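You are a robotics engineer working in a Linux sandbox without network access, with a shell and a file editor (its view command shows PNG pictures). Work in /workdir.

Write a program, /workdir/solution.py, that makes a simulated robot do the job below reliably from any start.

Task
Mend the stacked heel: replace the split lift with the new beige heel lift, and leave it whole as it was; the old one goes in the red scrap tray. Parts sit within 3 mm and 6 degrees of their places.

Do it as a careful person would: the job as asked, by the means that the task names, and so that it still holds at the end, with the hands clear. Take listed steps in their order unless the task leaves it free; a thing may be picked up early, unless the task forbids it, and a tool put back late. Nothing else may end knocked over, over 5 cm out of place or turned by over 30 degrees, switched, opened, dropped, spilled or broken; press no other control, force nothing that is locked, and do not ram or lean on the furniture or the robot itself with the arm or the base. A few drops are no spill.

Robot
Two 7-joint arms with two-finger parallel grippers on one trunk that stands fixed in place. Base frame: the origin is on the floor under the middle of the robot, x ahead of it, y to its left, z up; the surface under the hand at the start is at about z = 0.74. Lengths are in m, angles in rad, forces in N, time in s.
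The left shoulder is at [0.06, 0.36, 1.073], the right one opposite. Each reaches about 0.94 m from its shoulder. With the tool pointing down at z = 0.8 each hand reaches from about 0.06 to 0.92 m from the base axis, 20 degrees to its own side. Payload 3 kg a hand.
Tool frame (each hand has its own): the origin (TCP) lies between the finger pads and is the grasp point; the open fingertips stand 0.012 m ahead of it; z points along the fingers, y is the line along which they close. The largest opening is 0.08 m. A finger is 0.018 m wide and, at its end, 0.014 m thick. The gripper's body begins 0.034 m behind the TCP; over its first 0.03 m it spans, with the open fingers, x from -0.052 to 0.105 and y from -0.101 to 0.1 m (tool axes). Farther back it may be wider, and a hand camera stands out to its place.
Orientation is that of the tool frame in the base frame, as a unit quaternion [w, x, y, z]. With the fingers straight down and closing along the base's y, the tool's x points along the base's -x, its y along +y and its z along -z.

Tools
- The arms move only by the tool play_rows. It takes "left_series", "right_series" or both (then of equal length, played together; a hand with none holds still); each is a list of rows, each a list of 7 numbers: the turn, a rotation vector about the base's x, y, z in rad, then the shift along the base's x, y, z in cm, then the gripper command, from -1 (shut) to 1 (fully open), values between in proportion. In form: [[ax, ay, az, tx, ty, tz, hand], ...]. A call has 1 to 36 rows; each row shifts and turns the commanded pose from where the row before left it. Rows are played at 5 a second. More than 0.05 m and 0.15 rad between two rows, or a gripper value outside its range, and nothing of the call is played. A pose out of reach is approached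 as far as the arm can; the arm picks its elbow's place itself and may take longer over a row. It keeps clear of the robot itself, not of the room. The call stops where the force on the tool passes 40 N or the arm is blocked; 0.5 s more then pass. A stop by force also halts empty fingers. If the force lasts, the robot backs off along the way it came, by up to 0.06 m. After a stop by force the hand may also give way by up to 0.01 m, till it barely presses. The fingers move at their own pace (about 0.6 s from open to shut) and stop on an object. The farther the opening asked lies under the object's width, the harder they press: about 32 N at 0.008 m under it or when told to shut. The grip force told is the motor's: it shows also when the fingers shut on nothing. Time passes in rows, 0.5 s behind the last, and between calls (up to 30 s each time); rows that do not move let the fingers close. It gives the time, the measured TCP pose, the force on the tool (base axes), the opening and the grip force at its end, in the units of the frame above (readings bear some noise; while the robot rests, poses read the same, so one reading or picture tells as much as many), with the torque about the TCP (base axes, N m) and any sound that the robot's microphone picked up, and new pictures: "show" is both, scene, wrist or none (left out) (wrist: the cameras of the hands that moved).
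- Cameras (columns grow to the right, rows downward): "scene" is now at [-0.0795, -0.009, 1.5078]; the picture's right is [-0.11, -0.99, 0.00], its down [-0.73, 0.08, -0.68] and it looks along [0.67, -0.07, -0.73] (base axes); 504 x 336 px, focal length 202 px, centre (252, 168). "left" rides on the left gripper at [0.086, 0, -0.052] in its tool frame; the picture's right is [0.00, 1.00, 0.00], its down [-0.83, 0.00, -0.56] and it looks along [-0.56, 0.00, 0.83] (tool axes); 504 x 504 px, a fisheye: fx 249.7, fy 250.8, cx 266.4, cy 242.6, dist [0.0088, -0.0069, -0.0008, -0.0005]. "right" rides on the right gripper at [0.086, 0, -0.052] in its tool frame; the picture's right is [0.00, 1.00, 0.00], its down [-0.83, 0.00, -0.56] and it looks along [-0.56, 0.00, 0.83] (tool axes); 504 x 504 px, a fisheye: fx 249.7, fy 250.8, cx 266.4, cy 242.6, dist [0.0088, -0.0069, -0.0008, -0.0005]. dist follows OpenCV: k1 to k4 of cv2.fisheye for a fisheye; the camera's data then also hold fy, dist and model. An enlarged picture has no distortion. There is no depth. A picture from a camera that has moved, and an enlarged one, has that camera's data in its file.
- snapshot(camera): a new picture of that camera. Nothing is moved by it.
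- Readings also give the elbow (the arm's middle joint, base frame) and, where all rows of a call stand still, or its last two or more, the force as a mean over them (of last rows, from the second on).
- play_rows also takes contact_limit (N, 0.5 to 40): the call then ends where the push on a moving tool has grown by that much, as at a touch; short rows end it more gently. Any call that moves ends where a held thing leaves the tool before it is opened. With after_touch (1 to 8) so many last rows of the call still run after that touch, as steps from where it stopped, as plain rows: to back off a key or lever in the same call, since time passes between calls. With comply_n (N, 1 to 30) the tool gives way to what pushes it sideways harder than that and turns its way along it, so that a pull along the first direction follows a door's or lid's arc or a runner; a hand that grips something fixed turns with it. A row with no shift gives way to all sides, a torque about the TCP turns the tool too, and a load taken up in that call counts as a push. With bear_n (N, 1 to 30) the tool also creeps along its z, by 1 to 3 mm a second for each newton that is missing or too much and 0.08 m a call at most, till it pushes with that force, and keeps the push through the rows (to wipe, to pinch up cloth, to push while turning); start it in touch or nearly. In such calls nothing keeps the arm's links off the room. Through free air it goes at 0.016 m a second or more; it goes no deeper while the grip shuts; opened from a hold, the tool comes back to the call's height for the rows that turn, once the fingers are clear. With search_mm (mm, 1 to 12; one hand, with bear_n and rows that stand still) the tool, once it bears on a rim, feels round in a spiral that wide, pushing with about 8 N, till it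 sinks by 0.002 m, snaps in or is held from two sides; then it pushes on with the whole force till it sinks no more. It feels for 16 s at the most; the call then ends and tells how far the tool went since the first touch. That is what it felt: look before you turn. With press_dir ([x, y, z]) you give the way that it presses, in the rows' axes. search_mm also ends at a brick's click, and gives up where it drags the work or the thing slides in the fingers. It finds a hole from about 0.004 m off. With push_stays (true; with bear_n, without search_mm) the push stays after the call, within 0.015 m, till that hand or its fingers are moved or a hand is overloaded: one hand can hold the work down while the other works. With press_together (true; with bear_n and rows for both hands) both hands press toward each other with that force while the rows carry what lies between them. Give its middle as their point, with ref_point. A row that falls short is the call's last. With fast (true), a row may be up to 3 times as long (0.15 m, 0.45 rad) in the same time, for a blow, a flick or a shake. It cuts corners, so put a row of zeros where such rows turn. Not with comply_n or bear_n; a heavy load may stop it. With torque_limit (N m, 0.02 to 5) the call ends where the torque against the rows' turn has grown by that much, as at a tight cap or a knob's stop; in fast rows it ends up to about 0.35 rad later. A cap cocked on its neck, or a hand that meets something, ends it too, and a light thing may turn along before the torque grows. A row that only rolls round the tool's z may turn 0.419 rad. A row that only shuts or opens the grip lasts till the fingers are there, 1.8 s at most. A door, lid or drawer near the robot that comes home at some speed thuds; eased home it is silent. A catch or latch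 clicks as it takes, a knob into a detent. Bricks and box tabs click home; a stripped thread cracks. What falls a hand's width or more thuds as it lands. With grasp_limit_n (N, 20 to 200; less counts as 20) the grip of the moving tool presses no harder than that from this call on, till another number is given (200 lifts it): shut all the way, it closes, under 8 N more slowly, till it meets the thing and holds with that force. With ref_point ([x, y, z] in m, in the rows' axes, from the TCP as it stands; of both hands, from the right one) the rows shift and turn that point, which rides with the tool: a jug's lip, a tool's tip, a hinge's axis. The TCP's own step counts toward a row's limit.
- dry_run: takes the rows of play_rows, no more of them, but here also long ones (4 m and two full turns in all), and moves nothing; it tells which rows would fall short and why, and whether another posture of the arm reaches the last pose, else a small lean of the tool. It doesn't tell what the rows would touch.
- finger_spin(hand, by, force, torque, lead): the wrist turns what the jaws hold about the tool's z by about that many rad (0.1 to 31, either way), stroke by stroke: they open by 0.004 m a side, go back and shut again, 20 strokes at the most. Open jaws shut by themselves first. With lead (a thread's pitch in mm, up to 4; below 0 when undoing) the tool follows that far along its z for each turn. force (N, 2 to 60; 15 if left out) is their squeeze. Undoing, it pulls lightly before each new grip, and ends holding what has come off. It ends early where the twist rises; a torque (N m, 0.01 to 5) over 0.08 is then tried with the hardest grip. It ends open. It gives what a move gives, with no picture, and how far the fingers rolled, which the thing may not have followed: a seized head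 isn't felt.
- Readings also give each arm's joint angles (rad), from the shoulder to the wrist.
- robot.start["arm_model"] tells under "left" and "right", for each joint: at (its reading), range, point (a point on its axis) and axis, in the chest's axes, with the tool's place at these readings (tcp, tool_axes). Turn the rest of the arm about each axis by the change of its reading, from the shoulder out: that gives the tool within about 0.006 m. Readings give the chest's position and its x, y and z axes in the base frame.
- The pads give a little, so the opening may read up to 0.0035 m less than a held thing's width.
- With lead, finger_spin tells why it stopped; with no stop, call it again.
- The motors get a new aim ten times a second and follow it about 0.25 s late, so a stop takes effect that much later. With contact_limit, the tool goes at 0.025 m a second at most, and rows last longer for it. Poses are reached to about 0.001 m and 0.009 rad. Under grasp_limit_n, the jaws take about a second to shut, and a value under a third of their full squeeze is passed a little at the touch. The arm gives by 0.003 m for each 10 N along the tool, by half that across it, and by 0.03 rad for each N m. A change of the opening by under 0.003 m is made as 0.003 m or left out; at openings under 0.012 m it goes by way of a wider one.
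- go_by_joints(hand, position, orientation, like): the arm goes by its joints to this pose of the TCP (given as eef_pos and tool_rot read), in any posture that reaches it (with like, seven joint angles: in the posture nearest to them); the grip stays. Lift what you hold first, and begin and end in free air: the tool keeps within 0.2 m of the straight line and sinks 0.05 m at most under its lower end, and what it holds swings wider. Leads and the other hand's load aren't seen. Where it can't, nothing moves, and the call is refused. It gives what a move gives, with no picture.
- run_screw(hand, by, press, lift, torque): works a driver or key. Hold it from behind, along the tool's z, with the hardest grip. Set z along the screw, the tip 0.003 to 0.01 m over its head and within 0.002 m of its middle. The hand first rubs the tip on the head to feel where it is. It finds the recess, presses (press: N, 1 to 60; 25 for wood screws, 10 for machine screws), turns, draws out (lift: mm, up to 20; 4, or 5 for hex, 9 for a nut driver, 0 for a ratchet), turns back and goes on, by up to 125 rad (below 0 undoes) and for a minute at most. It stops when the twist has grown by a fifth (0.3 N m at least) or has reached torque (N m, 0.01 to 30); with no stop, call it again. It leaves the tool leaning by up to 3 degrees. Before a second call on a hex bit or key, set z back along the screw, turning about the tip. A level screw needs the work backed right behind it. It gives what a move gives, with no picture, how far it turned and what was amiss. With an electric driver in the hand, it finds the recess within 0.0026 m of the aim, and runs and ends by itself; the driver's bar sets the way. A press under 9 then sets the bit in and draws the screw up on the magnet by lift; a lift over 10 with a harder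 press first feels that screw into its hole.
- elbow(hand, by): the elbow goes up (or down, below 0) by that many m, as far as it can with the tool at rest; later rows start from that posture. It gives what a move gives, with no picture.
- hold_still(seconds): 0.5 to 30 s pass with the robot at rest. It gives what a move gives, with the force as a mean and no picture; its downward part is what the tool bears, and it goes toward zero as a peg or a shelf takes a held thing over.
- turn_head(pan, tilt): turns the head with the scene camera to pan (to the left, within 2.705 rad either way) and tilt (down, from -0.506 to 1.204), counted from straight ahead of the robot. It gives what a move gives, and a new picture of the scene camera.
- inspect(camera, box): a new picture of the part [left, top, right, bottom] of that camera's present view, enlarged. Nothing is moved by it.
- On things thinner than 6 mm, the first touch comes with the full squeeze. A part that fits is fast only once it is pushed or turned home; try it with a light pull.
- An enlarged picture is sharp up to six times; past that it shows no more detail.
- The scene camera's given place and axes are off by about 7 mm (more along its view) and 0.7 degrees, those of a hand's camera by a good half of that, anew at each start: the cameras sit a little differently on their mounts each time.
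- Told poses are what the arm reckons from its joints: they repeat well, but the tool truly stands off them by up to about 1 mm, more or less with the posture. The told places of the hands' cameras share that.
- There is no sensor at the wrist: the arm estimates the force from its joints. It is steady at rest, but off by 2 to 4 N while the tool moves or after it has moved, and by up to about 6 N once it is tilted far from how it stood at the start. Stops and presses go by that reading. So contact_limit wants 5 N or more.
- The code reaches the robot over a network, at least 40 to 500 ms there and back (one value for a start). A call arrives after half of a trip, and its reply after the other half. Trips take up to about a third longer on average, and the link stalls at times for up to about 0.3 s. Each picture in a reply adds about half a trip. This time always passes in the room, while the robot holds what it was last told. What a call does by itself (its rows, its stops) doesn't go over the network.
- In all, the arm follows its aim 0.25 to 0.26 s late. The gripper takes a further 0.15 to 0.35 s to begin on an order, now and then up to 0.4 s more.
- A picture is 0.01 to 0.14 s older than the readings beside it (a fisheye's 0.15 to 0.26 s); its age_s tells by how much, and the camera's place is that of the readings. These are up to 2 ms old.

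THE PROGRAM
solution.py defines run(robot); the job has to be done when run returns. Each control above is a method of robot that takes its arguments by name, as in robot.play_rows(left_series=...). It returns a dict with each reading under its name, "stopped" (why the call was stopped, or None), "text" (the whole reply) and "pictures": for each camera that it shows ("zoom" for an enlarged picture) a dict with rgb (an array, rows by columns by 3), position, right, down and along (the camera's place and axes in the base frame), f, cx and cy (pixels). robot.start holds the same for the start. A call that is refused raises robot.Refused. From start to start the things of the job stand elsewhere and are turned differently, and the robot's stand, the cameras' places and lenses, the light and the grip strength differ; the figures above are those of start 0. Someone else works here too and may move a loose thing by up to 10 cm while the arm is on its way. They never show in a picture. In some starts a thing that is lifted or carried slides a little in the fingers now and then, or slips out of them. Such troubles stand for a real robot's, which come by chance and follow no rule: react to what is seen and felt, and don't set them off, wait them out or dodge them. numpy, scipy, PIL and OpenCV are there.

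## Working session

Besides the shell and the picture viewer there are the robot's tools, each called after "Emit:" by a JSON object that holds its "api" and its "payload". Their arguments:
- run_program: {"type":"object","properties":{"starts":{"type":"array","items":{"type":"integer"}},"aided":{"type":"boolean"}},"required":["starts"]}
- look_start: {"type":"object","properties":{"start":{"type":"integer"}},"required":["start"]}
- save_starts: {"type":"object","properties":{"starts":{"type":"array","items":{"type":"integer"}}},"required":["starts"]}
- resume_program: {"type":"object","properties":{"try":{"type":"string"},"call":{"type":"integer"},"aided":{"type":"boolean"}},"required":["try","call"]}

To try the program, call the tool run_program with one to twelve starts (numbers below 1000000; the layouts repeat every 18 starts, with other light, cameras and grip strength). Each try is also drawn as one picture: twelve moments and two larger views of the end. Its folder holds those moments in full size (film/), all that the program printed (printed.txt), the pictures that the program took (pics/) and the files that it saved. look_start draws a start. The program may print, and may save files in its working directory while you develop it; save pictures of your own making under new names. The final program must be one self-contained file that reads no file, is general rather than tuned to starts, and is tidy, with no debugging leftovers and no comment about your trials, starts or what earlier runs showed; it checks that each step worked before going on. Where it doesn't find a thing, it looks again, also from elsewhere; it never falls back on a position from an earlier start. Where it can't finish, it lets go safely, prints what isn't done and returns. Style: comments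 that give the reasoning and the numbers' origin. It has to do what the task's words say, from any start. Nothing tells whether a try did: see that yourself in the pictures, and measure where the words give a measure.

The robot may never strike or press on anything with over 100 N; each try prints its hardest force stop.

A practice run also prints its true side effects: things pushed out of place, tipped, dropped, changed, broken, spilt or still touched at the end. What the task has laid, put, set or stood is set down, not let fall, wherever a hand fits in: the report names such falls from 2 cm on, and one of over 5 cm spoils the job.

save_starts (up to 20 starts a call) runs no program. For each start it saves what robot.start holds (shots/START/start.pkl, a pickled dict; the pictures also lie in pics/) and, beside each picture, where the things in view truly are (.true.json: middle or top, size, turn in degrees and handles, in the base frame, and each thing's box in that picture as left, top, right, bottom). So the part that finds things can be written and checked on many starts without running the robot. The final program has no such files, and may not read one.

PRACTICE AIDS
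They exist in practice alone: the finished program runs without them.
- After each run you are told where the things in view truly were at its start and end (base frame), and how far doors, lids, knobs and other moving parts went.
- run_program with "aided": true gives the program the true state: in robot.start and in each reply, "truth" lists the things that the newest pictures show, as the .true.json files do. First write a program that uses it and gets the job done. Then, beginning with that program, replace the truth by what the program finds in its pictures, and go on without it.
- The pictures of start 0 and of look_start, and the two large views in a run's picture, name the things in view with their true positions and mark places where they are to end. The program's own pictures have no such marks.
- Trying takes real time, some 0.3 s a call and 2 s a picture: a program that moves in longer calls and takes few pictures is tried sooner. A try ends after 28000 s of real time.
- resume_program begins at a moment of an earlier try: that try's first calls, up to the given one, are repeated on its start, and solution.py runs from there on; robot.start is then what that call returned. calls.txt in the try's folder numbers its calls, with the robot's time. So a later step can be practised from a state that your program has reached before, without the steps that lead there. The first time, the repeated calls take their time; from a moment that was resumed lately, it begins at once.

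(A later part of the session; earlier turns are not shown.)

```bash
        self.opening = min(opening, MAX_OPENING)
        self.stay(1)

    def let_go(self, play):
        self.held = self.hold = None
        self.grip(self.width + play)

    def reaches(self, *goals):
        rows = [row for start, goal in zip((self.pose, *goals), goals)
                for row in rows_along(between(start, goal, 1.0)[::4] + [goal], self.opening)]
        return "fall short" not in self.robot.dry_run(**{self.hand + "_series": rows})["text"]

    def snapshot(self):
        self.reading = self.robot.snapshot(camera=self.hand)
        return Picture(self.reading["pictures"][self.hand], self.mount)

    def close_up(self, target, radius):
        """An enlarged picture of what lies within radius of target, at six times at most."""
        camera = self.pose @ self.told_camera @ self.mount
        half = np.clip(self.lens.shot["f"] * radius / np.linalg.norm(target - camera.p), 42, 200)
        middle = np.clip(self.lens.pixels(target, camera), half, len(self.lens.logs) - half)
        self.reading = self.robot.inspect(camera=self.hand, box=[int(v) for v in (*(middle - half), *(middle + half))])
        return Picture(self.reading["pictures"]["zoom"], self.mount)

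EOF
python3 - <<'EOF'
s=open('/workdir/src/a_head.py').read()
s=s.replace('''class Stuck(Exception):''','''class Blocked(Exception):
    """A move that should have been free has met something."""


class Stuck(Exception):''')
open('/workdir/src/a_head.py','w').write(s)
EOF
cat > src/e_job.py <<'EOF'

# ---------------------------------------------------------------- the job

# How far a part may be off a guess: shifts along and turns about its x, y and z.
UNCALIBRATED = (0.008, 0.008, 0.008, 0.008, 0.008, 0.12)
ON_PINS = (0.001, 0.001, 0.0002, 0.004, 0.004, 0.02)
FLAT = (0.004, 0.004, 0.0004, 0.008, 0.008, 0.15)
ASKEW = (0.005, 0.005, 0.010, 0.25, 0.25, 0.2)
IN_HAND = (0.003, 0.001, 0.0006, 0.01, 0.03, 0.04)
SLID = (0.008, 0.002, 0.004, 0.04, 0.25, 0.12)
SEEN = 0.45  # share of edges met: a plate gives 0.5 to 0.95, the bench's speckle up to 0.35

STANDOFF = 0.045  # from here the camera sees a whole part, and the fingers are clear of it
TOUCH_HEIGHT = 0.153  # of the TCP over the bench when shut fingers touch the top piece's ribs
ATTEMPTS = 8


class Job:
    def __init__(self, robot):
        self.robot, self.arm, self.scene = robot, Arm(robot, "right"), Scene()
        self.heel_sightings = []
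        self.left_to_do = ["the heel isn't taken apart", "the split lift isn't in the tray",
                           "the heel isn't rebuilt with the new lift", "the top piece isn't pressed home"]

    def run(self):
        self.clear_the_view()
        self.find_heel()
        self.calibrate()
        self.survey()
        self.search(NEW, self.scene.stand.p - [0.12, 0.05, 0])  # no heel is opened without its new lift
        for part in OLD_STACK[:0:-1]:
            self.transfer(part, self.park)
        self.left_to_do.pop(0)
        self.transfer(SPLIT, self.scrap)
        self.left_to_do.pop(0)
        for part in NEW_STACK:
            self.transfer(part, self.thread)
        self.left_to_do.pop(0)
        self.press_home()
        self.left_to_do.pop(0)

    def finish(self):
        """Sets down whatever is still held and lifts the hand clear."""
        arm = self.arm
        try:
            if arm.held:
                self.park(arm.held)
        except (Slipped, Blocked, Stuck):
            with suppress(Slipped):
                if arm.held:
                    arm.feel(arm.pose.at_height(self.scene.bench_z), 0.003)
            arm.let_go(0.014)
        arm.move(Pose([*arm.pose.p[:2], max(arm.pose.p[2], BENCH_Z + 0.31)], arm.pose.R), 0.02)

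    # ------------------------------------------------------------ getting about

    def load(self):
        arm = self.arm
        return arm.hold @ (outline(arm.held, 0.008)[0] - THICK * UP) if arm.held else ()

    def room(self, tools, solids):
        return self.scene.room(tools, max(self.arm.width, self.arm.opening), solids, self.load())

    def travel(self, goal):
        """Goes to goal by the lowest way that stays a centimetre clear, or as clear as its ends are."""
        here, solids = self.arm.pose, self.scene.solids()
        wanted = min(0.01, self.room([here, goal], solids) - 0.001)
        for height in (0.0, *(self.scene.bench_z + np.arange(0.1, 0.4, 0.03))):
            way = [here, *(end.at_height(height) for end in (here, goal) if end.p[2] < height), goal]
            if self.room([pose for leg in zip(way, way[1:]) for pose in between(*leg, 0.015)], solids) > wanted:
                break
        poses = [here] + [pose for leg in zip(way, way[1:]) for pose in between(*leg, 0.03)[1:]]
        if not self.arm.play(rows_along(poses + [goal] * 2, self.arm.opening)):
            raise Blocked

    def overlook(self, target, yaw):
        """Brings the camera about 0.3 m over target, higher where the leaflet is in the way."""
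        place = target + yawed(yaw) @ [0.04, 0, 0]
        place[:2] = SHOULDER + unit(place[:2] - SHOULDER) * np.clip(radius_of(place), 0.35, 0.74)
        for height in (0.24, 0.28, 0.32):
            tool = Pose([*place[:2], self.scene.bench_z + height], yawed(yaw) @ DOWN)
            if self.room([tool], self.scene.solids()) > 0.015:
                break
        self.travel(tool)
        return self.arm.snapshot()

    # ------------------------------------------------------------ the first look round

    def clear_the_view(self):
        left = Arm(self.robot, "left")
        left.move(left.pose.at_height(1.2))
        left.move(Pose([0.35, 0.55, 1.2], DOWN))
        self.arm.move(self.arm.pose.at_height(1.15))

    def fit(self, picture, plates, guess, spread):
        return fit_plates(picture, plates, self.scene.bench_tint, guess, spread)

    def find_heel(self):
        """Finds the stand's plate from high up and makes sure by the stack that stands over it."""
        arm, scene = self.arm, self.scene
        for x, y in ((0.58, -0.02), (0.54, 0.12), (0.66, -0.16), (0.72, 0.04), (0.48, -0.12)):
            # Going by joints keeps the shoulder from flipping where the upper arm passes the vertical.
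            bearing = np.arctan2(y - SHOULDER[1], x - SHOULDER[0])
            qx, qy, qz, qw = Rotation.from_matrix(turn([0, 0.2, 0]) @ DOWN).as_quat()
            try:
                arm.reading = self.robot.go_by_joints(hand="right", position=[x, y, 1.15], orientation=[qw, qx, qy, qz],
                                                      like=[bearing, 0.3, 0.0, 1.5, 0.0, 1.2, bearing])
            except self.robot.Refused:
                arm.move(Pose([x, y, 1.15], turn([0, 0.2, 0]) @ DOWN))
            arm.stay(2)
            picture = arm.snapshot()
            scene.bench_tint = bench_tint_in(picture)
            scene.stand = find_stand(picture, scene.bench_tint)
            if scene.stand is not None:
                top = scene.seat(len(OLD_STACK) - 1)
                arm.move(scene.stand @ Pose([-0.06, 0, HEEL_HEIGHT + 0.1], DOWN))
                pose, share = self.fit(arm.close_up(top.p, 0.06), OLD_STACK, top, UNCALIBRATED)
                if share > SEEN:
                    scene.stand = level([*pose.p[:2], BENCH_Z], pose.yaw)
                    return
                arm.move(arm.pose.at_height(1.15))
        raise Stuck("the heel wasn't found")

    def calibrate(self):
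        """Works out the camera's mount from views all round the heel and a touch on its top."""
        arm, scene = self.arm, self.scene
        views, top = [], scene.seat(len(OLD_STACK) - 1)
        for yaw, back, height in ((0.0, 0.06, 0.10), (1.4, 0.0, 0.035), (-0.8, 0.0, 0.035), (0.0, 0.0, 0.03),
                                  (0.7, 0.02, 0.05), (-0.4, 0.02, 0.06)):
            arm.move(top @ Pose(R=yawed(yaw)) @ Pose([-back, 0, height], DOWN))
            arm.stay(2)
            picture = arm.close_up(top.p - 1.5 * THICK * UP, 0.052)
            pose, share = self.fit(picture, OLD_STACK, top, UNCALIBRATED)
            if share > SEEN:
                views.append((picture, pose))
            if len(views) == 4:
                break
        if len(views) < 3:
            raise Stuck("the heel can't be seen well enough")
        _, top, _ = calibrated(views, top, 0.003)
        scene.stand = level([*top.p[:2], BENCH_Z], top.yaw)
        scene.stand = scene.stand.at_height(self.touch_top(0.012) - TOUCH_HEIGHT)
        arm.mount, top, _ = calibrated(views, scene.seat(len(OLD_STACK) - 1), 0.0002)
        scene.stand = level([*top.p[:2], scene.bench_z], top.yaw)

    def touch_top(self, doubt, force=None):
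        """The TCP's height when the shut fingers touch the top piece, after pressing it with force."""
        arm = self.arm
        touch = self.scene.stand @ Pose([0, 0, TOUCH_HEIGHT], DOWN)
        arm.move(backed(touch, 0.02))
        arm.grip(0.0)
        arm.move(backed(touch, doubt))
        if not arm.feel(backed(touch, -doubt), 0.001):
            raise Stuck("there is no top piece where the heel should be")
        if force:
            arm.stay(10, bear_n=force)
        height = arm.pose.p[2]
        arm.move(backed(touch, 0.02), 0.01)
        return height

    def survey(self):
        """Maps the bench from over the stand's near side, where the shoe hides neither leaflet nor tray."""
        arm, scene = self.arm, self.scene
        arm.grip(MAX_OPENING)
        arm.move(arm.pose.at_height(scene.bench_z + 0.3))
        for x, y in ((-0.02, 0.0), (0.08, -0.08), (-0.08, 0.06)):
            arm.move(scene.stand @ Pose([x, y, 0.37], DOWN))
            picture = arm.snapshot()
            scene.leaflet = scene.leaflet or find_leaflet(picture, scene.bench_tint, scene.stand)
            scene.tray = scene.tray or find_tray(picture, scene.bench_tint, scene.stand.p, 0.42)
            scene.bare = np.vstack([scene.bare, bare_places(picture, scene.bench_tint, scene.stand)])
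            if scene.leaflet and scene.tray:
                return
        if scene.tray is None:
            raise Stuck("the scrap tray wasn't found")

    # ------------------------------------------------------------ finding a loose part

    def measure(self, part, guess):
        """The pose of a loose part that lies near guess, from a close-up; or None."""
        scene = self.scene
        picture = self.arm.close_up(guess.p, 0.058)
        ground = scene.bench_z + (TRAY_FLOOR if scene.in_tray(guess) else 0.0) + THICK
        pose, share = None, 0.0
        if abs(guess.p[2] - ground) < 0.012:
            pose, share = self.fit(picture, [part], level([*guess.p[:2], ground], guess.yaw), FLAT)
        if share < 0.7:  # it may lie on something
            askew, askew_share = self.fit(picture, [part], guess, ASKEW)
            if askew_share > share + 0.1:
                pose, share = askew, askew_share
        return pose if share > SEEN and likeness(face_tint(picture, part, pose) - scene.bench_tint, part) > 0.2 else None

    def looks_like(self, picture, part, pose):
        """Whether, of all loose parts, this one's tint suits the place best. It needs the hand far off."""
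        tint = face_tint(picture, part, pose) - self.scene.bench_tint
        return part is min([part, *self.scene.lying],
                           key=lambda other: np.linalg.norm((tint - other.tint) / [0.05, 0.05, 0.18]))

    def search(self, part, near):
        """Looks for a loose part from over near, then from all round the stand, and notes where it lies."""
        scene = self.scene
        scene.lying.pop(part, None)
        places = [(near, 0.0), (near, 1.5)] + [(scene.stand @ [x, y, 0], yaw) for x, y, yaw in (
            (-0.16, -0.14, 0.0), (-0.16, 0.08, 0.0), (0.1, -0.16, 0.0), (0.05, -0.2, 1.5), (0.06, 0.1, 0.0),
            (0.22, -0.12, 0.0), (-0.26, 0.0, 1.5), (0.0, 0.0, 3.0))]
        self.arm.grip(MAX_OPENING)
        for place, yaw in places:
            picture = self.overlook(np.array([*place[:2], scene.bench_z]), yaw)
            on_bench = np.array([*picture.camera.p[:2], scene.bench_z + THICK]) + yawed(yaw) @ [0.06, 0, 0]
            guesses = spot_plates(picture, part, scene.bench_tint, on_bench, 0.24)[:3]
            if NEW in scene.lying or len(scene.stack) < len(OLD_STACK):  # only a fall leaves one on the shoe
                guesses += spot_plates(picture, part, scene.bench_tint, scene.stand @ [0.06, 0, 0.13], 0.12)[:2]
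            for guess in guesses:
                if not self.looks_like(picture, part, guess) or (guess.p[2] < scene.bench_z + 0.05
                                                                 and scene.hides(picture.camera.p, guess.p)):
                    continue
                pose = self.measure(part, guess)
                if pose is not None:
                    scene.lying[part] = pose
                    return
        raise Stuck(f"the {part.name} wasn't found")

    # ------------------------------------------------------------ taking hold

    def transfer(self, part, deliver):
        """Takes a part from wherever it is and delivers it; after a mishap it finds it and starts anew."""
        arm, scene = self.arm, self.scene
        for _ in range(ATTEMPTS):
            try:
                if arm.held or (self.take_off(part) if part in scene.stack else self.pick_up(part)):
                    if deliver(part):
                        return
            except Slipped:
                print(f"The {part.name} slipped out of the fingers; looking for it.")
                self.after_slip(part)
            except Blocked:
                print(f"The hand met something on its way with the {part.name}; backing off.")
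                with suppress(Slipped):
                    arm.move(arm.pose.shifted(0.04 * UP), 0.01)
        raise Stuck(f"the {part.name} couldn't be brought to its place")

    def after_slip(self, part):
        arm, scene = self.arm, self.scene
        arm.held = arm.hold = None
        place = arm.pose.p
        arm.move(arm.pose.shifted(0.03 * UP), 0.01)
        if np.linalg.norm(scene.stand.local(place)[:2]) < 0.012 and self.is_seated(part):
            scene.stack.append(part)
        else:
            self.search(part, place)

    def close_on(self, part, pose, span):
        """Shuts the fingers on a part at pose; the opening tells whether that is what they hold."""
        arm = self.arm
        opening = arm.opening
        arm.grip(0.0)
        if not -0.0045 < arm.width - span < 0.0015:  # the pads give by up to 3.5 mm
            arm.grip(opening)
            return False
        hold = arm.pose.inverse() @ pose
        arm.held, arm.hold = part, hold.shifted([0, -hold.p[1], 0])
        return True

    def take_off(self, part):
        """Draws the uppermost plate straight up off the pins."""
        arm, scene = self.arm, self.scene
        seat = scene.seat(len(scene.stack) - 1)
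        arm.grip(part.width + 0.018)
        self.travel(self.over_pins(PLAIN.inverse(), 0.012))
        arm.move(backed(seat @ PLAIN, 0.01), 0.01)
        if arm.feel(seat @ PLAIN):
            raise Blocked
        arm.settle(seat @ PLAIN, 0.002)
        # Seen from here the plate looks as it will in the fingers, so the camera's errors are the same
        # for the pins' place now and for the held plate's later, and they drop out of the aim.
        pose, share = self.fit(arm.close_up(seat.p - THICK * UP, 0.042), scene.stack, seat, ON_PINS)
        if share > 0.9 * SEEN:
            self.heel_sightings.append([*pose.p[:2], pose.yaw])
            x, y, yaw = np.median(self.heel_sightings, 0)
            scene.stand = level([x, y, scene.bench_z], yaw)
        if not self.close_on(part, scene.seat(len(scene.stack) - 1), part.width):
            return False
        scene.stack.pop()
        # A push fit lets go only once the arm has stretched, by 3 mm for each 10 N, so the pull is slow.
        if not arm.move(arm.pose.shifted(0.016 * UP), 0.0012):
            arm.let_go(0.018)
            scene.stack.append(part)
            return False
        arm.move(arm.pose.at_height(self.over_pins(arm.hold, 0.014).p[2]), 0.005)
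        return True

    def plan_grasp(self, part, pose):
        """The best grasp for which the hand has room, on its way in too, and reach; or None."""
        solids, asked = self.scene.solids(part), 0
        for grasp in grasps_for(part):
            tool = pose @ grasp.tool
            way_in = [backed(tool, by) for by in (0, 0.012, 0.025, STANDOFF)]
            if wrist_allows(tool) and all(self.scene.room([p], grasp.opening, solids) > 0 for p in way_in):
                if self.arm.reaches(way_in[-1], tool):
                    return grasp
                asked += 1
                if asked == 12:
                    break
        return None

    def pick_up(self, part):
        """Picks up a loose part, looking again from close by, since it may have been moved meanwhile."""
        arm, scene = self.arm, self.scene
        pose = scene.lying[part]
        grasp = self.plan_grasp(part, pose)
        if grasp is None:
            self.drag(part, pose)
            return False
        arm.grip(grasp.opening)
        self.travel(backed(pose @ grasp.tool, STANDOFF))
        seen = self.measure(part, pose)
        if seen is None:
            print(f"The {part.name} isn't where it was; looking for it.")
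            self.search(part, pose.p)
            return False
        scene.lying[part] = seen
        tool = seen @ grasp.tool
        if np.linalg.norm(seen.p - pose.p) > 0.015 or scene.room([tool], grasp.opening, scene.solids(part)) < -0.001:
            return False
        arm.settle(backed(tool, 0.016), 0.01)
        arm.feel(tool, 0.002)
        if np.linalg.norm(arm.pose.p - tool.p) > 0.0025 or not self.close_on(
                part, seen, np.ptp((grasp.tool.local(outline(part, 0.002)[0]))[:, 1])):
            arm.move(backed(tool, STANDOFF), 0.01)
            return False
        del scene.lying[part]
        arm.move(arm.pose.shifted(STANDOFF * unit(UP - tool.R[:, 2])), 0.01)
        return True

    def drag(self, part, pose):
        raise Stuck(f"there is no room to take the {part.name}")

    # ------------------------------------------------------------ putting down

    def set_down(self, part, tool):
        """Lowers the held part till it touches, lets go, backs off and notes how it lies."""
        arm = self.arm
        arm.settle(tool.shifted(0.012 * UP), 0.01)
        arm.feel(tool.shifted(-0.006 * UP), 0.0012)
        pose = arm.pose @ arm.hold
        self.scene.lying[part] = level(pose.p, pose.yaw)
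        arm.let_go(0.007)
        arm.move(arm.pose.shifted(STANDOFF * unit(UP - arm.pose.R[:, 2])), 0.01)
        seen = self.measure(part, self.scene.lying[part])
        if seen is None:
            self.search(part, pose.p)
        else:
            self.scene.lying[part] = seen

    def parking_place(self):
        """Where the held part is to lie: on bare bench, where the plain grasp can take it again.

        It is best near the heel, off the way to the tray, and where no other part lies on the way to it.
        """
        arm, scene = self.arm, self.scene
        places = scene.bare[(radius_of(scene.bare) > 0.33) & (radius_of(scene.bare) < 0.72)]
        heel = scene.stand.p[:2]

        def off_way(points, goals):
            way = goals - heel
            share = np.clip(((points - heel) * way).sum(-1) / (way * way).sum(-1), 0, 1)
            return np.linalg.norm(points - heel - share[..., None] * way, axis=-1)

        costs = np.abs(np.linalg.norm(places[:, :2] - heel, axis=1) - 0.19)
        costs += 3 * np.maximum(0.15 - off_way(places[:, :2], scene.tray.p[:2]), 0)
        for other in (pose.p[:2] for pose in scene.lying.values()):
            costs += np.where(np.linalg.norm(places[:, :2] - other, axis=1) < 0.088, np.inf, 0)
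            costs += 2 * np.maximum(0.07 - np.minimum(off_way(other, places[:, :2]), off_way(places[:, :2], other)), 0)
        solids = scene.solids()
        turns = (0.0, 0.5, -0.5, 1.0, 1.57, 2.3, 3.0)
        options = [(cost + 0.04 * abs(by), place, by) for cost, place in zip(costs, places) for by in turns
                   if np.isfinite(cost)]
        for _, place, by in sorted(options, key=lambda option: option[0]):
            pose = level([*place[:2], scene.bench_z + THICK], scene.stand.yaw + by)
            tool, plain = pose @ arm.hold.inverse(), pose @ PLAIN
            # Checked 12 mm up, the room is that beside the hand and not the bench under its fingertips.
            if (wrist_allows(tool) and wrist_allows(plain)
                    and scene.room([plain.shifted(0.012 * UP)], MAX_OPENING, solids) > 0.012
                    and scene.room([tool.shifted(0.006 * UP)], arm.width + 0.01, solids) > 0):
                return tool
        raise Stuck("there is no free place on the bench")

    def park(self, part):
        tool = self.parking_place()
        self.travel(tool.shifted(STANDOFF * UP))
        self.set_down(part, tool)
        return True

    def tray_place(self):
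        """The tool's pose for laying the held part in the tray. A far tray takes a leaning hand."""
        arm, scene = self.arm, self.scene
        solids, load = scene.solids(), self.load()
        lean_axis = np.cross(unit(np.append(scene.tray.p[:2] - SHOULDER, 0)), UP)
        for lean in (0.0, 0.1, 0.2, 0.3, 0.4, 0.5):
            options = []
            for yaw, x, y in product(np.arange(-1, 3.3, np.pi / 8), (0, -0.006, -0.015, 0.006), (0, -0.008, 0.008)):
                pose = Pose(scene.tray @ [x, y, TRAY_FLOOR], turn(lean * lean_axis) @ yawed(scene.tray.yaw + yaw))
                tool = pose @ arm.hold.inverse()
                lowest = (tool @ np.vstack([finger_points(arm.width + 0.007), load]))[:, 2].min()
                tool = tool.shifted((scene.bench_z + TRAY_FLOOR - lowest) * UP)
                if wrist_allows(tool):
                    way_in = [tool.shifted(by * UP) for by in (0.002, 0.04)]
                    sides = [solid for solid in solids if solid.frame.p[2] > scene.bench_z]
                    options.append((scene.room(way_in, arm.width + 0.007, sides, load) - 0.05 * np.hypot(x, y), tool))
            room, tool = max(options, key=lambda option: option[0])
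            if room > -0.001 and arm.reaches(tool.shifted(0.09 * UP), tool.shifted([0.01, 0, -0.005])):
                return tool
        raise Stuck("the scrap tray is out of reach")

    def scrap(self, part):
        """Lays the held part in the tray, which is loose and so is looked at again from close by."""
        arm, scene = self.arm, self.scene
        for _ in range(3):
            tool = self.tray_place()
            self.travel(tool.shifted(0.09 * UP))
            known = scene.tray
            tray = find_tray(arm.snapshot(), scene.bench_tint, known.p, 0.2)
            for yaw in (0.0, 1.5):
                tray = tray or find_tray(self.overlook(known.p, yaw), scene.bench_tint, known.p, 0.25)
            if tray is None:
                raise Stuck("the scrap tray wasn't found")
            scene.tray = tray
            if np.linalg.norm(tray.p - known.p) < 0.012 and np.linalg.norm(arm.pose.p[:2] - tool.p[:2]) < 0.01:
                break
        tool = self.tray_place()
        self.travel(tool.shifted(STANDOFF * UP))
        self.set_down(part, tool)
        return scene.in_tray(scene.lying[part])

    # ------------------------------------------------------------ rebuilding

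    def over_pins(self, hold, gap):
        """The tool's pose that holds a plate square over the pins, its underside gap above their tips."""
        return self.scene.stand @ Pose([0, 0, PIN_HEIGHT + THICK + gap]) @ hold.inverse()

    def look_in_hand(self):
        """Measures how the held part lies in the fingers, and tells whether it could."""
        arm = self.arm
        picture = arm.close_up(arm.pose @ arm.hold.p, 0.045)
        guess = arm.pose @ arm.hold
        pose, share = self.fit(picture, [arm.held], guess, IN_HAND)
        if share < 0.6:
            slid, slid_share = self.fit(picture, [arm.held], guess, SLID)
            if slid_share > share + 0.1:
                pose, share = slid, slid_share
        if share > 0.9 * SEEN:
            arm.hold = arm.pose.inverse() @ pose
        return share > 0.9 * SEEN

    def holds_plainly(self):
        off = self.arm.hold.inverse() @ PLAIN.inverse()
        return np.linalg.norm(turn_vector(off.R)) < 0.15 and np.all(np.abs(off.p) < [0.014, 0.004, 0.004])

    def thread(self, part):
        """Lowers the held part over the pins onto the stack. One held awry is set down and taken anew."""
        arm, scene = self.arm, self.scene
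        if self.holds_plainly():
            self.travel(self.over_pins(arm.hold, 0.014))
        if not (self.holds_plainly() and self.look_in_hand() and self.holds_plainly()):
            self.park(part)
            return False
        seated = scene.seat(len(scene.stack)) @ arm.hold.inverse()
        allowed = 0.003 if part is TOP else 0.0015  # the top piece's last 1.5 mm take a press
        arm.settle(self.over_pins(arm.hold, 0.004), 0.005)
        arm.feel(seated.shifted(-0.003 * UP))
        if arm.pose.p[2] - seated.p[2] > allowed:
            arm.stay(2, bear_n=8, search_mm=4)  # it stands on the pins' tips: feel round for them
        if arm.pose.p[2] - seated.p[2] > allowed:
            arm.move(arm.pose.at_height(self.over_pins(arm.hold, 0.014).p[2]), 0.003)
            self.park(part)
            return False
        if part is TOP:
            arm.stay(8, bear_n=25)
        arm.let_go(0.012)
        arm.move(arm.pose.at_height(self.over_pins(PLAIN.inverse(), 0.014).p[2]), 0.01)
        if self.is_seated(part):
            scene.stack.append(part)
            return True
        self.search(part, scene.stand.p)
        return False

    def is_seated(self, part):
        """Whether a look from behind the heel shows the part lying squarely on the stack."""
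        arm, scene = self.arm, self.scene
        seat = scene.seat(len(scene.stack))
        arm.grip(MAX_OPENING)
        arm.move(scene.stand @ Pose([-0.01, 0, PIN_HEIGHT + 0.035], DOWN))
        picture = arm.close_up(seat.p, 0.05)
        pose, share = self.fit(picture, [part], seat, (0.0015, 0.0015, 0.001, 0.01, 0.01, 0.03))
        return (share > 0.9 * SEEN and np.linalg.norm(pose.p - seat.p) < 0.003
                and likeness(face_tint(picture, part, pose) - scene.bench_tint, part) > 0.2)

    def press_home(self):
        """Presses the top piece with the shut fingers till it feels as low as it did at the start."""
        for force in (25, 30, 30):
            self.touch_top(0.006, force)
            if self.touch_top(0.004) - self.scene.bench_z < TOUCH_HEIGHT + 0.0008:
                return
        raise Stuck("the top piece stands proud")


def run(robot):
    job = Job(robot)
    try:
        job.run()
    except (Stuck, Blocked, robot.Refused) as trouble:
        print(f"Stopped: {str(trouble) or 'the hand is blocked'}. Not done: {'; '.join(job.left_to_do)}.")
    else:
        print("The heel is mended and the split lift lies in the scrap tray.")
    job.finish()
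EOF
sed -i 's/^from collections import namedtuple/from collections import namedtuple\nfrom contextlib import suppress/' src/a_head.py
cat > dev/hooks.py <<'EOF'


# ======== development logging only ========
import builtins, pickle, time, traceback
_log=open('log.txt','w')
def L(*a): builtins.print(*a,file=_log,flush=True)
def print(*a): builtins.print(*a); L('PRINT',*a)
_SZ={TOP:0.044,RED:0.047,CREAM:0.051,BROWN:0.055,NEW:0.059}
class _S: truth=[]; n=0; calls=0; depth=0; t=0; job=None
def _true(part):
    for t in _S.truth:
        if (part is SPLIT and t['name']=='split lift') or (part is TOP and t['name']=='rubber top piece') or (part not in(SPLIT,TOP) and t['name']=='heel lift' and abs(t['size'][0]-_SZ[part])<0.001): return t
def _f(x):
    if isinstance(x,Pose):
        if x.R[2,2]<-0.3: return 'T(%.4f %.4f %.4f y%.0f t%.0f)'%(*x.p,np.degrees(Pose(R=x.R@DOWN).yaw),180-np.degrees(x.tilt))
        return 'P(%.4f %.4f %.4f y%.1f t%.1f)'%(*x.p,np.degrees(x.yaw),np.degrees(x.tilt))
    if isinstance(x,Part): return x.name
    if isinstance(x,Grasp): return 'G(%s o%.3f)'%(_f(x.tool),x.opening)
    if isinstance(x,np.ndarray): return str(np.round(x,4))
    if isinstance(x,float): return '%.4f'%x
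    if isinstance(x,(tuple,list)): return '('+', '.join(map(_f,x))+')'
    if isinstance(x,Picture) or callable(x): return ''
    return str(x)
class _Proxy:
    def __init__(s,r): s.r=r; s.start=r.start; s.Refused=r.Refused; _S.truth=r.start.get('truth',[])
    def __getattr__(s,name):
        def call(**k):
            try: r=getattr(s.r,name)(**k)
            except s.r.Refused as e: L('REFUSED',name,e); raise
            _S.calls+=1; _S.t=r.get('t',_S.t)
            if r.get('pictures') and 'truth' in r: _S.truth=r['truth']
            ind='  '*_S.depth
            if name=='dry_run': L(ind+'dry',r['text'][:150].replace('\n',' '))
            elif name in('play_rows','go_by_joints'):
                h='left' if 'left_series' in k or k.get('hand')=='left' else 'right'
                o={a:b for a,b in k.items() if 'series' not in a and a not in('position','orientation','like','hand')}
                L(ind+'#%d t%.1f'%(_S.calls,r['t']),h[0],len(k.get(h+'_series',[])),o or '',_f(pose_in(r,h)),'w%.4f'%r[h+'_width'],'F',r[h+'_force'],'J',np.round(r[h+'_joint angles'],1).tolist() if len(k.get(h+'_series',[0]*9))>8 else '',('STOP '+r['stopped'][:110]) if r['stopped'] else '',r.get('heard') or '', r['text'][-200:].replace('\n',' ') if 'search_mm' in k else '')
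            return r
        return call
_fit=fit_plates
def fit_plates(picture,plates,bt,guess,spread):
    pose,q=_fit(picture,plates,bt,guess,spread); t=_true(plates[-1]); _S.n+=1; e=''
    if t:
        e='err %s yaw %.1f true tilt %s'%(np.round((pose@[0,0,-0.004]-t['centre'])*1e3,1),np.degrees(wrapped(pose.yaw-np.radians(t['yaw']))),t.get('tilt'))
    kind=[k for k,v in globals().items() if v is spread and k.isupper()]
    L('  '*_S.depth+'FIT%03d'%_S.n,plates[-1].name,len(plates),kind,_f(pose),'q%.2f'%q,e,'tint',np.round(face_tint(picture,plates[-1],pose)-bt,2))
    if _S.job: pickle.dump(dict(shot={k:(cv2.imencode('.png',v)[1] if k=='rgb' else v) for k,v in picture.shot.items()},camera=(picture.camera.p,picture.camera.R),plates=[p.name for p in plates],bt=bt,guess=(guess.p,guess.R),spread=spread,pose=(pose.p,pose.R),q=q,true=t),open('fit%03d.pkl'%_S.n,'wb'))
    return pose,q
def _wrap(f,name,method):
    def g(*a,**k):
        L('  '*_S.depth+'>'+name,*[_f(x) for x in a[method:]][:3 if method else 0]); _S.depth+=1
        try: r=f(*a,**k)
        finally: _S.depth-=1
        if r is not None and not isinstance(r,Picture): L('  '*_S.depth+'<'+name,_f(r)[:400])
        return r
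    return g
for _n,_v in list(vars(Job).items()):
    if callable(_v) and _n not in('__init__','run','load','room','fit','over_pins','holds_plainly','travel'): setattr(Job,_n,_wrap(_v,_n,1))
for _n in('find_stand','find_leaflet','find_tray','calibrated','spot_plates','find_border'): globals()[_n]=_wrap(globals()[_n],_n,0)
_init=Job.__init__
def _i(s,r): _init(s,r); _S.job=s
Job.__init__=_i
_run=run
def run(robot):
    p=_Proxy(robot); L('truth',[(t['name'],t.get('centre') or t.get('top'),t['yaw']) for t in _S.truth if t['name'] in('rubber top piece','heel leaflet','scrap tray') or (t['name']=='heel lift' and t['centre'][2]<0.8)])
    try: _run(p)
    except Exception: L(traceback.format_exc()); builtins.print(traceback.format_exc()[-600:])
    L('END calls',_S.calls,'t',_S.t)
EOF
cat > dev/build.sh <<'EOF'
#!/bin/bash
# build.sh [dev|clean] [extra file]
cd /workdir; cat src/[a-z]_*.py > dev/main.py
if [ "$1" = clean ]; then cp dev/main.py solution.py; else cat dev/main.py dev/hooks.py $2 > solution.py; fi
python3 -m py_compile solution.py && wc -l dev/main.py
EOF
chmod +x dev/build.sh; dev/build.sh; cd dev; python3 -c "
from main import *
g=grasps_for(NEW); print(len(g),len(HAND_POINTS))
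import numpy as np
for x in g[:1]+g[30:200:25]:
    f=x.tool@finger_points(x.opening); i=f[:,2].argmin(); print(np.round(x.tool.p,4),np.round(x.tool.R[:,2],2),'low',np.round(f[i],4), 'cam z',round((x.tool@HAND_POINTS)[:,2].min(),3))
"
```

```text
1313 dev/main.py
392 414
[0.    0.    0.006] [ 0.  0. -1.] low [ 0.0105  0.0352 -0.006 ] cam z 0.04
[0.0032 0.     0.0091] [-0.39  0.   -0.92] low [ 0.0082  0.0352 -0.006 ] cam z 0.03
[0.0138 0.     0.0091] [ 0.39  0.   -0.92] low [ 0.0088  0.0352 -0.006 ] cam z 0.009
[-0.0045  0.      0.0099] [-0.68  0.   -0.73] low [-0.005   0.0352 -0.006 ] cam z 0.007
[-0.001   0.      0.0078] [-0.2   0.   -0.98] low [ 0.0069 -0.0352 -0.006 ] cam z 0.031
[-0.004   0.      0.0078] [ 0.2  -0.   -0.98] low [-0.0119 -0.0352 -0.006 ] cam z 0.037
[-0.0069  0.      0.0118] [-0.56  0.   -0.83] low [-0.005   0.0312 -0.004 ] cam z 0.02
[ 0.006  -0.      0.0078] [ 0.2  -0.   -0.98] low [-0.0019 -0.0312 -0.006 ] cam z 0.037
```

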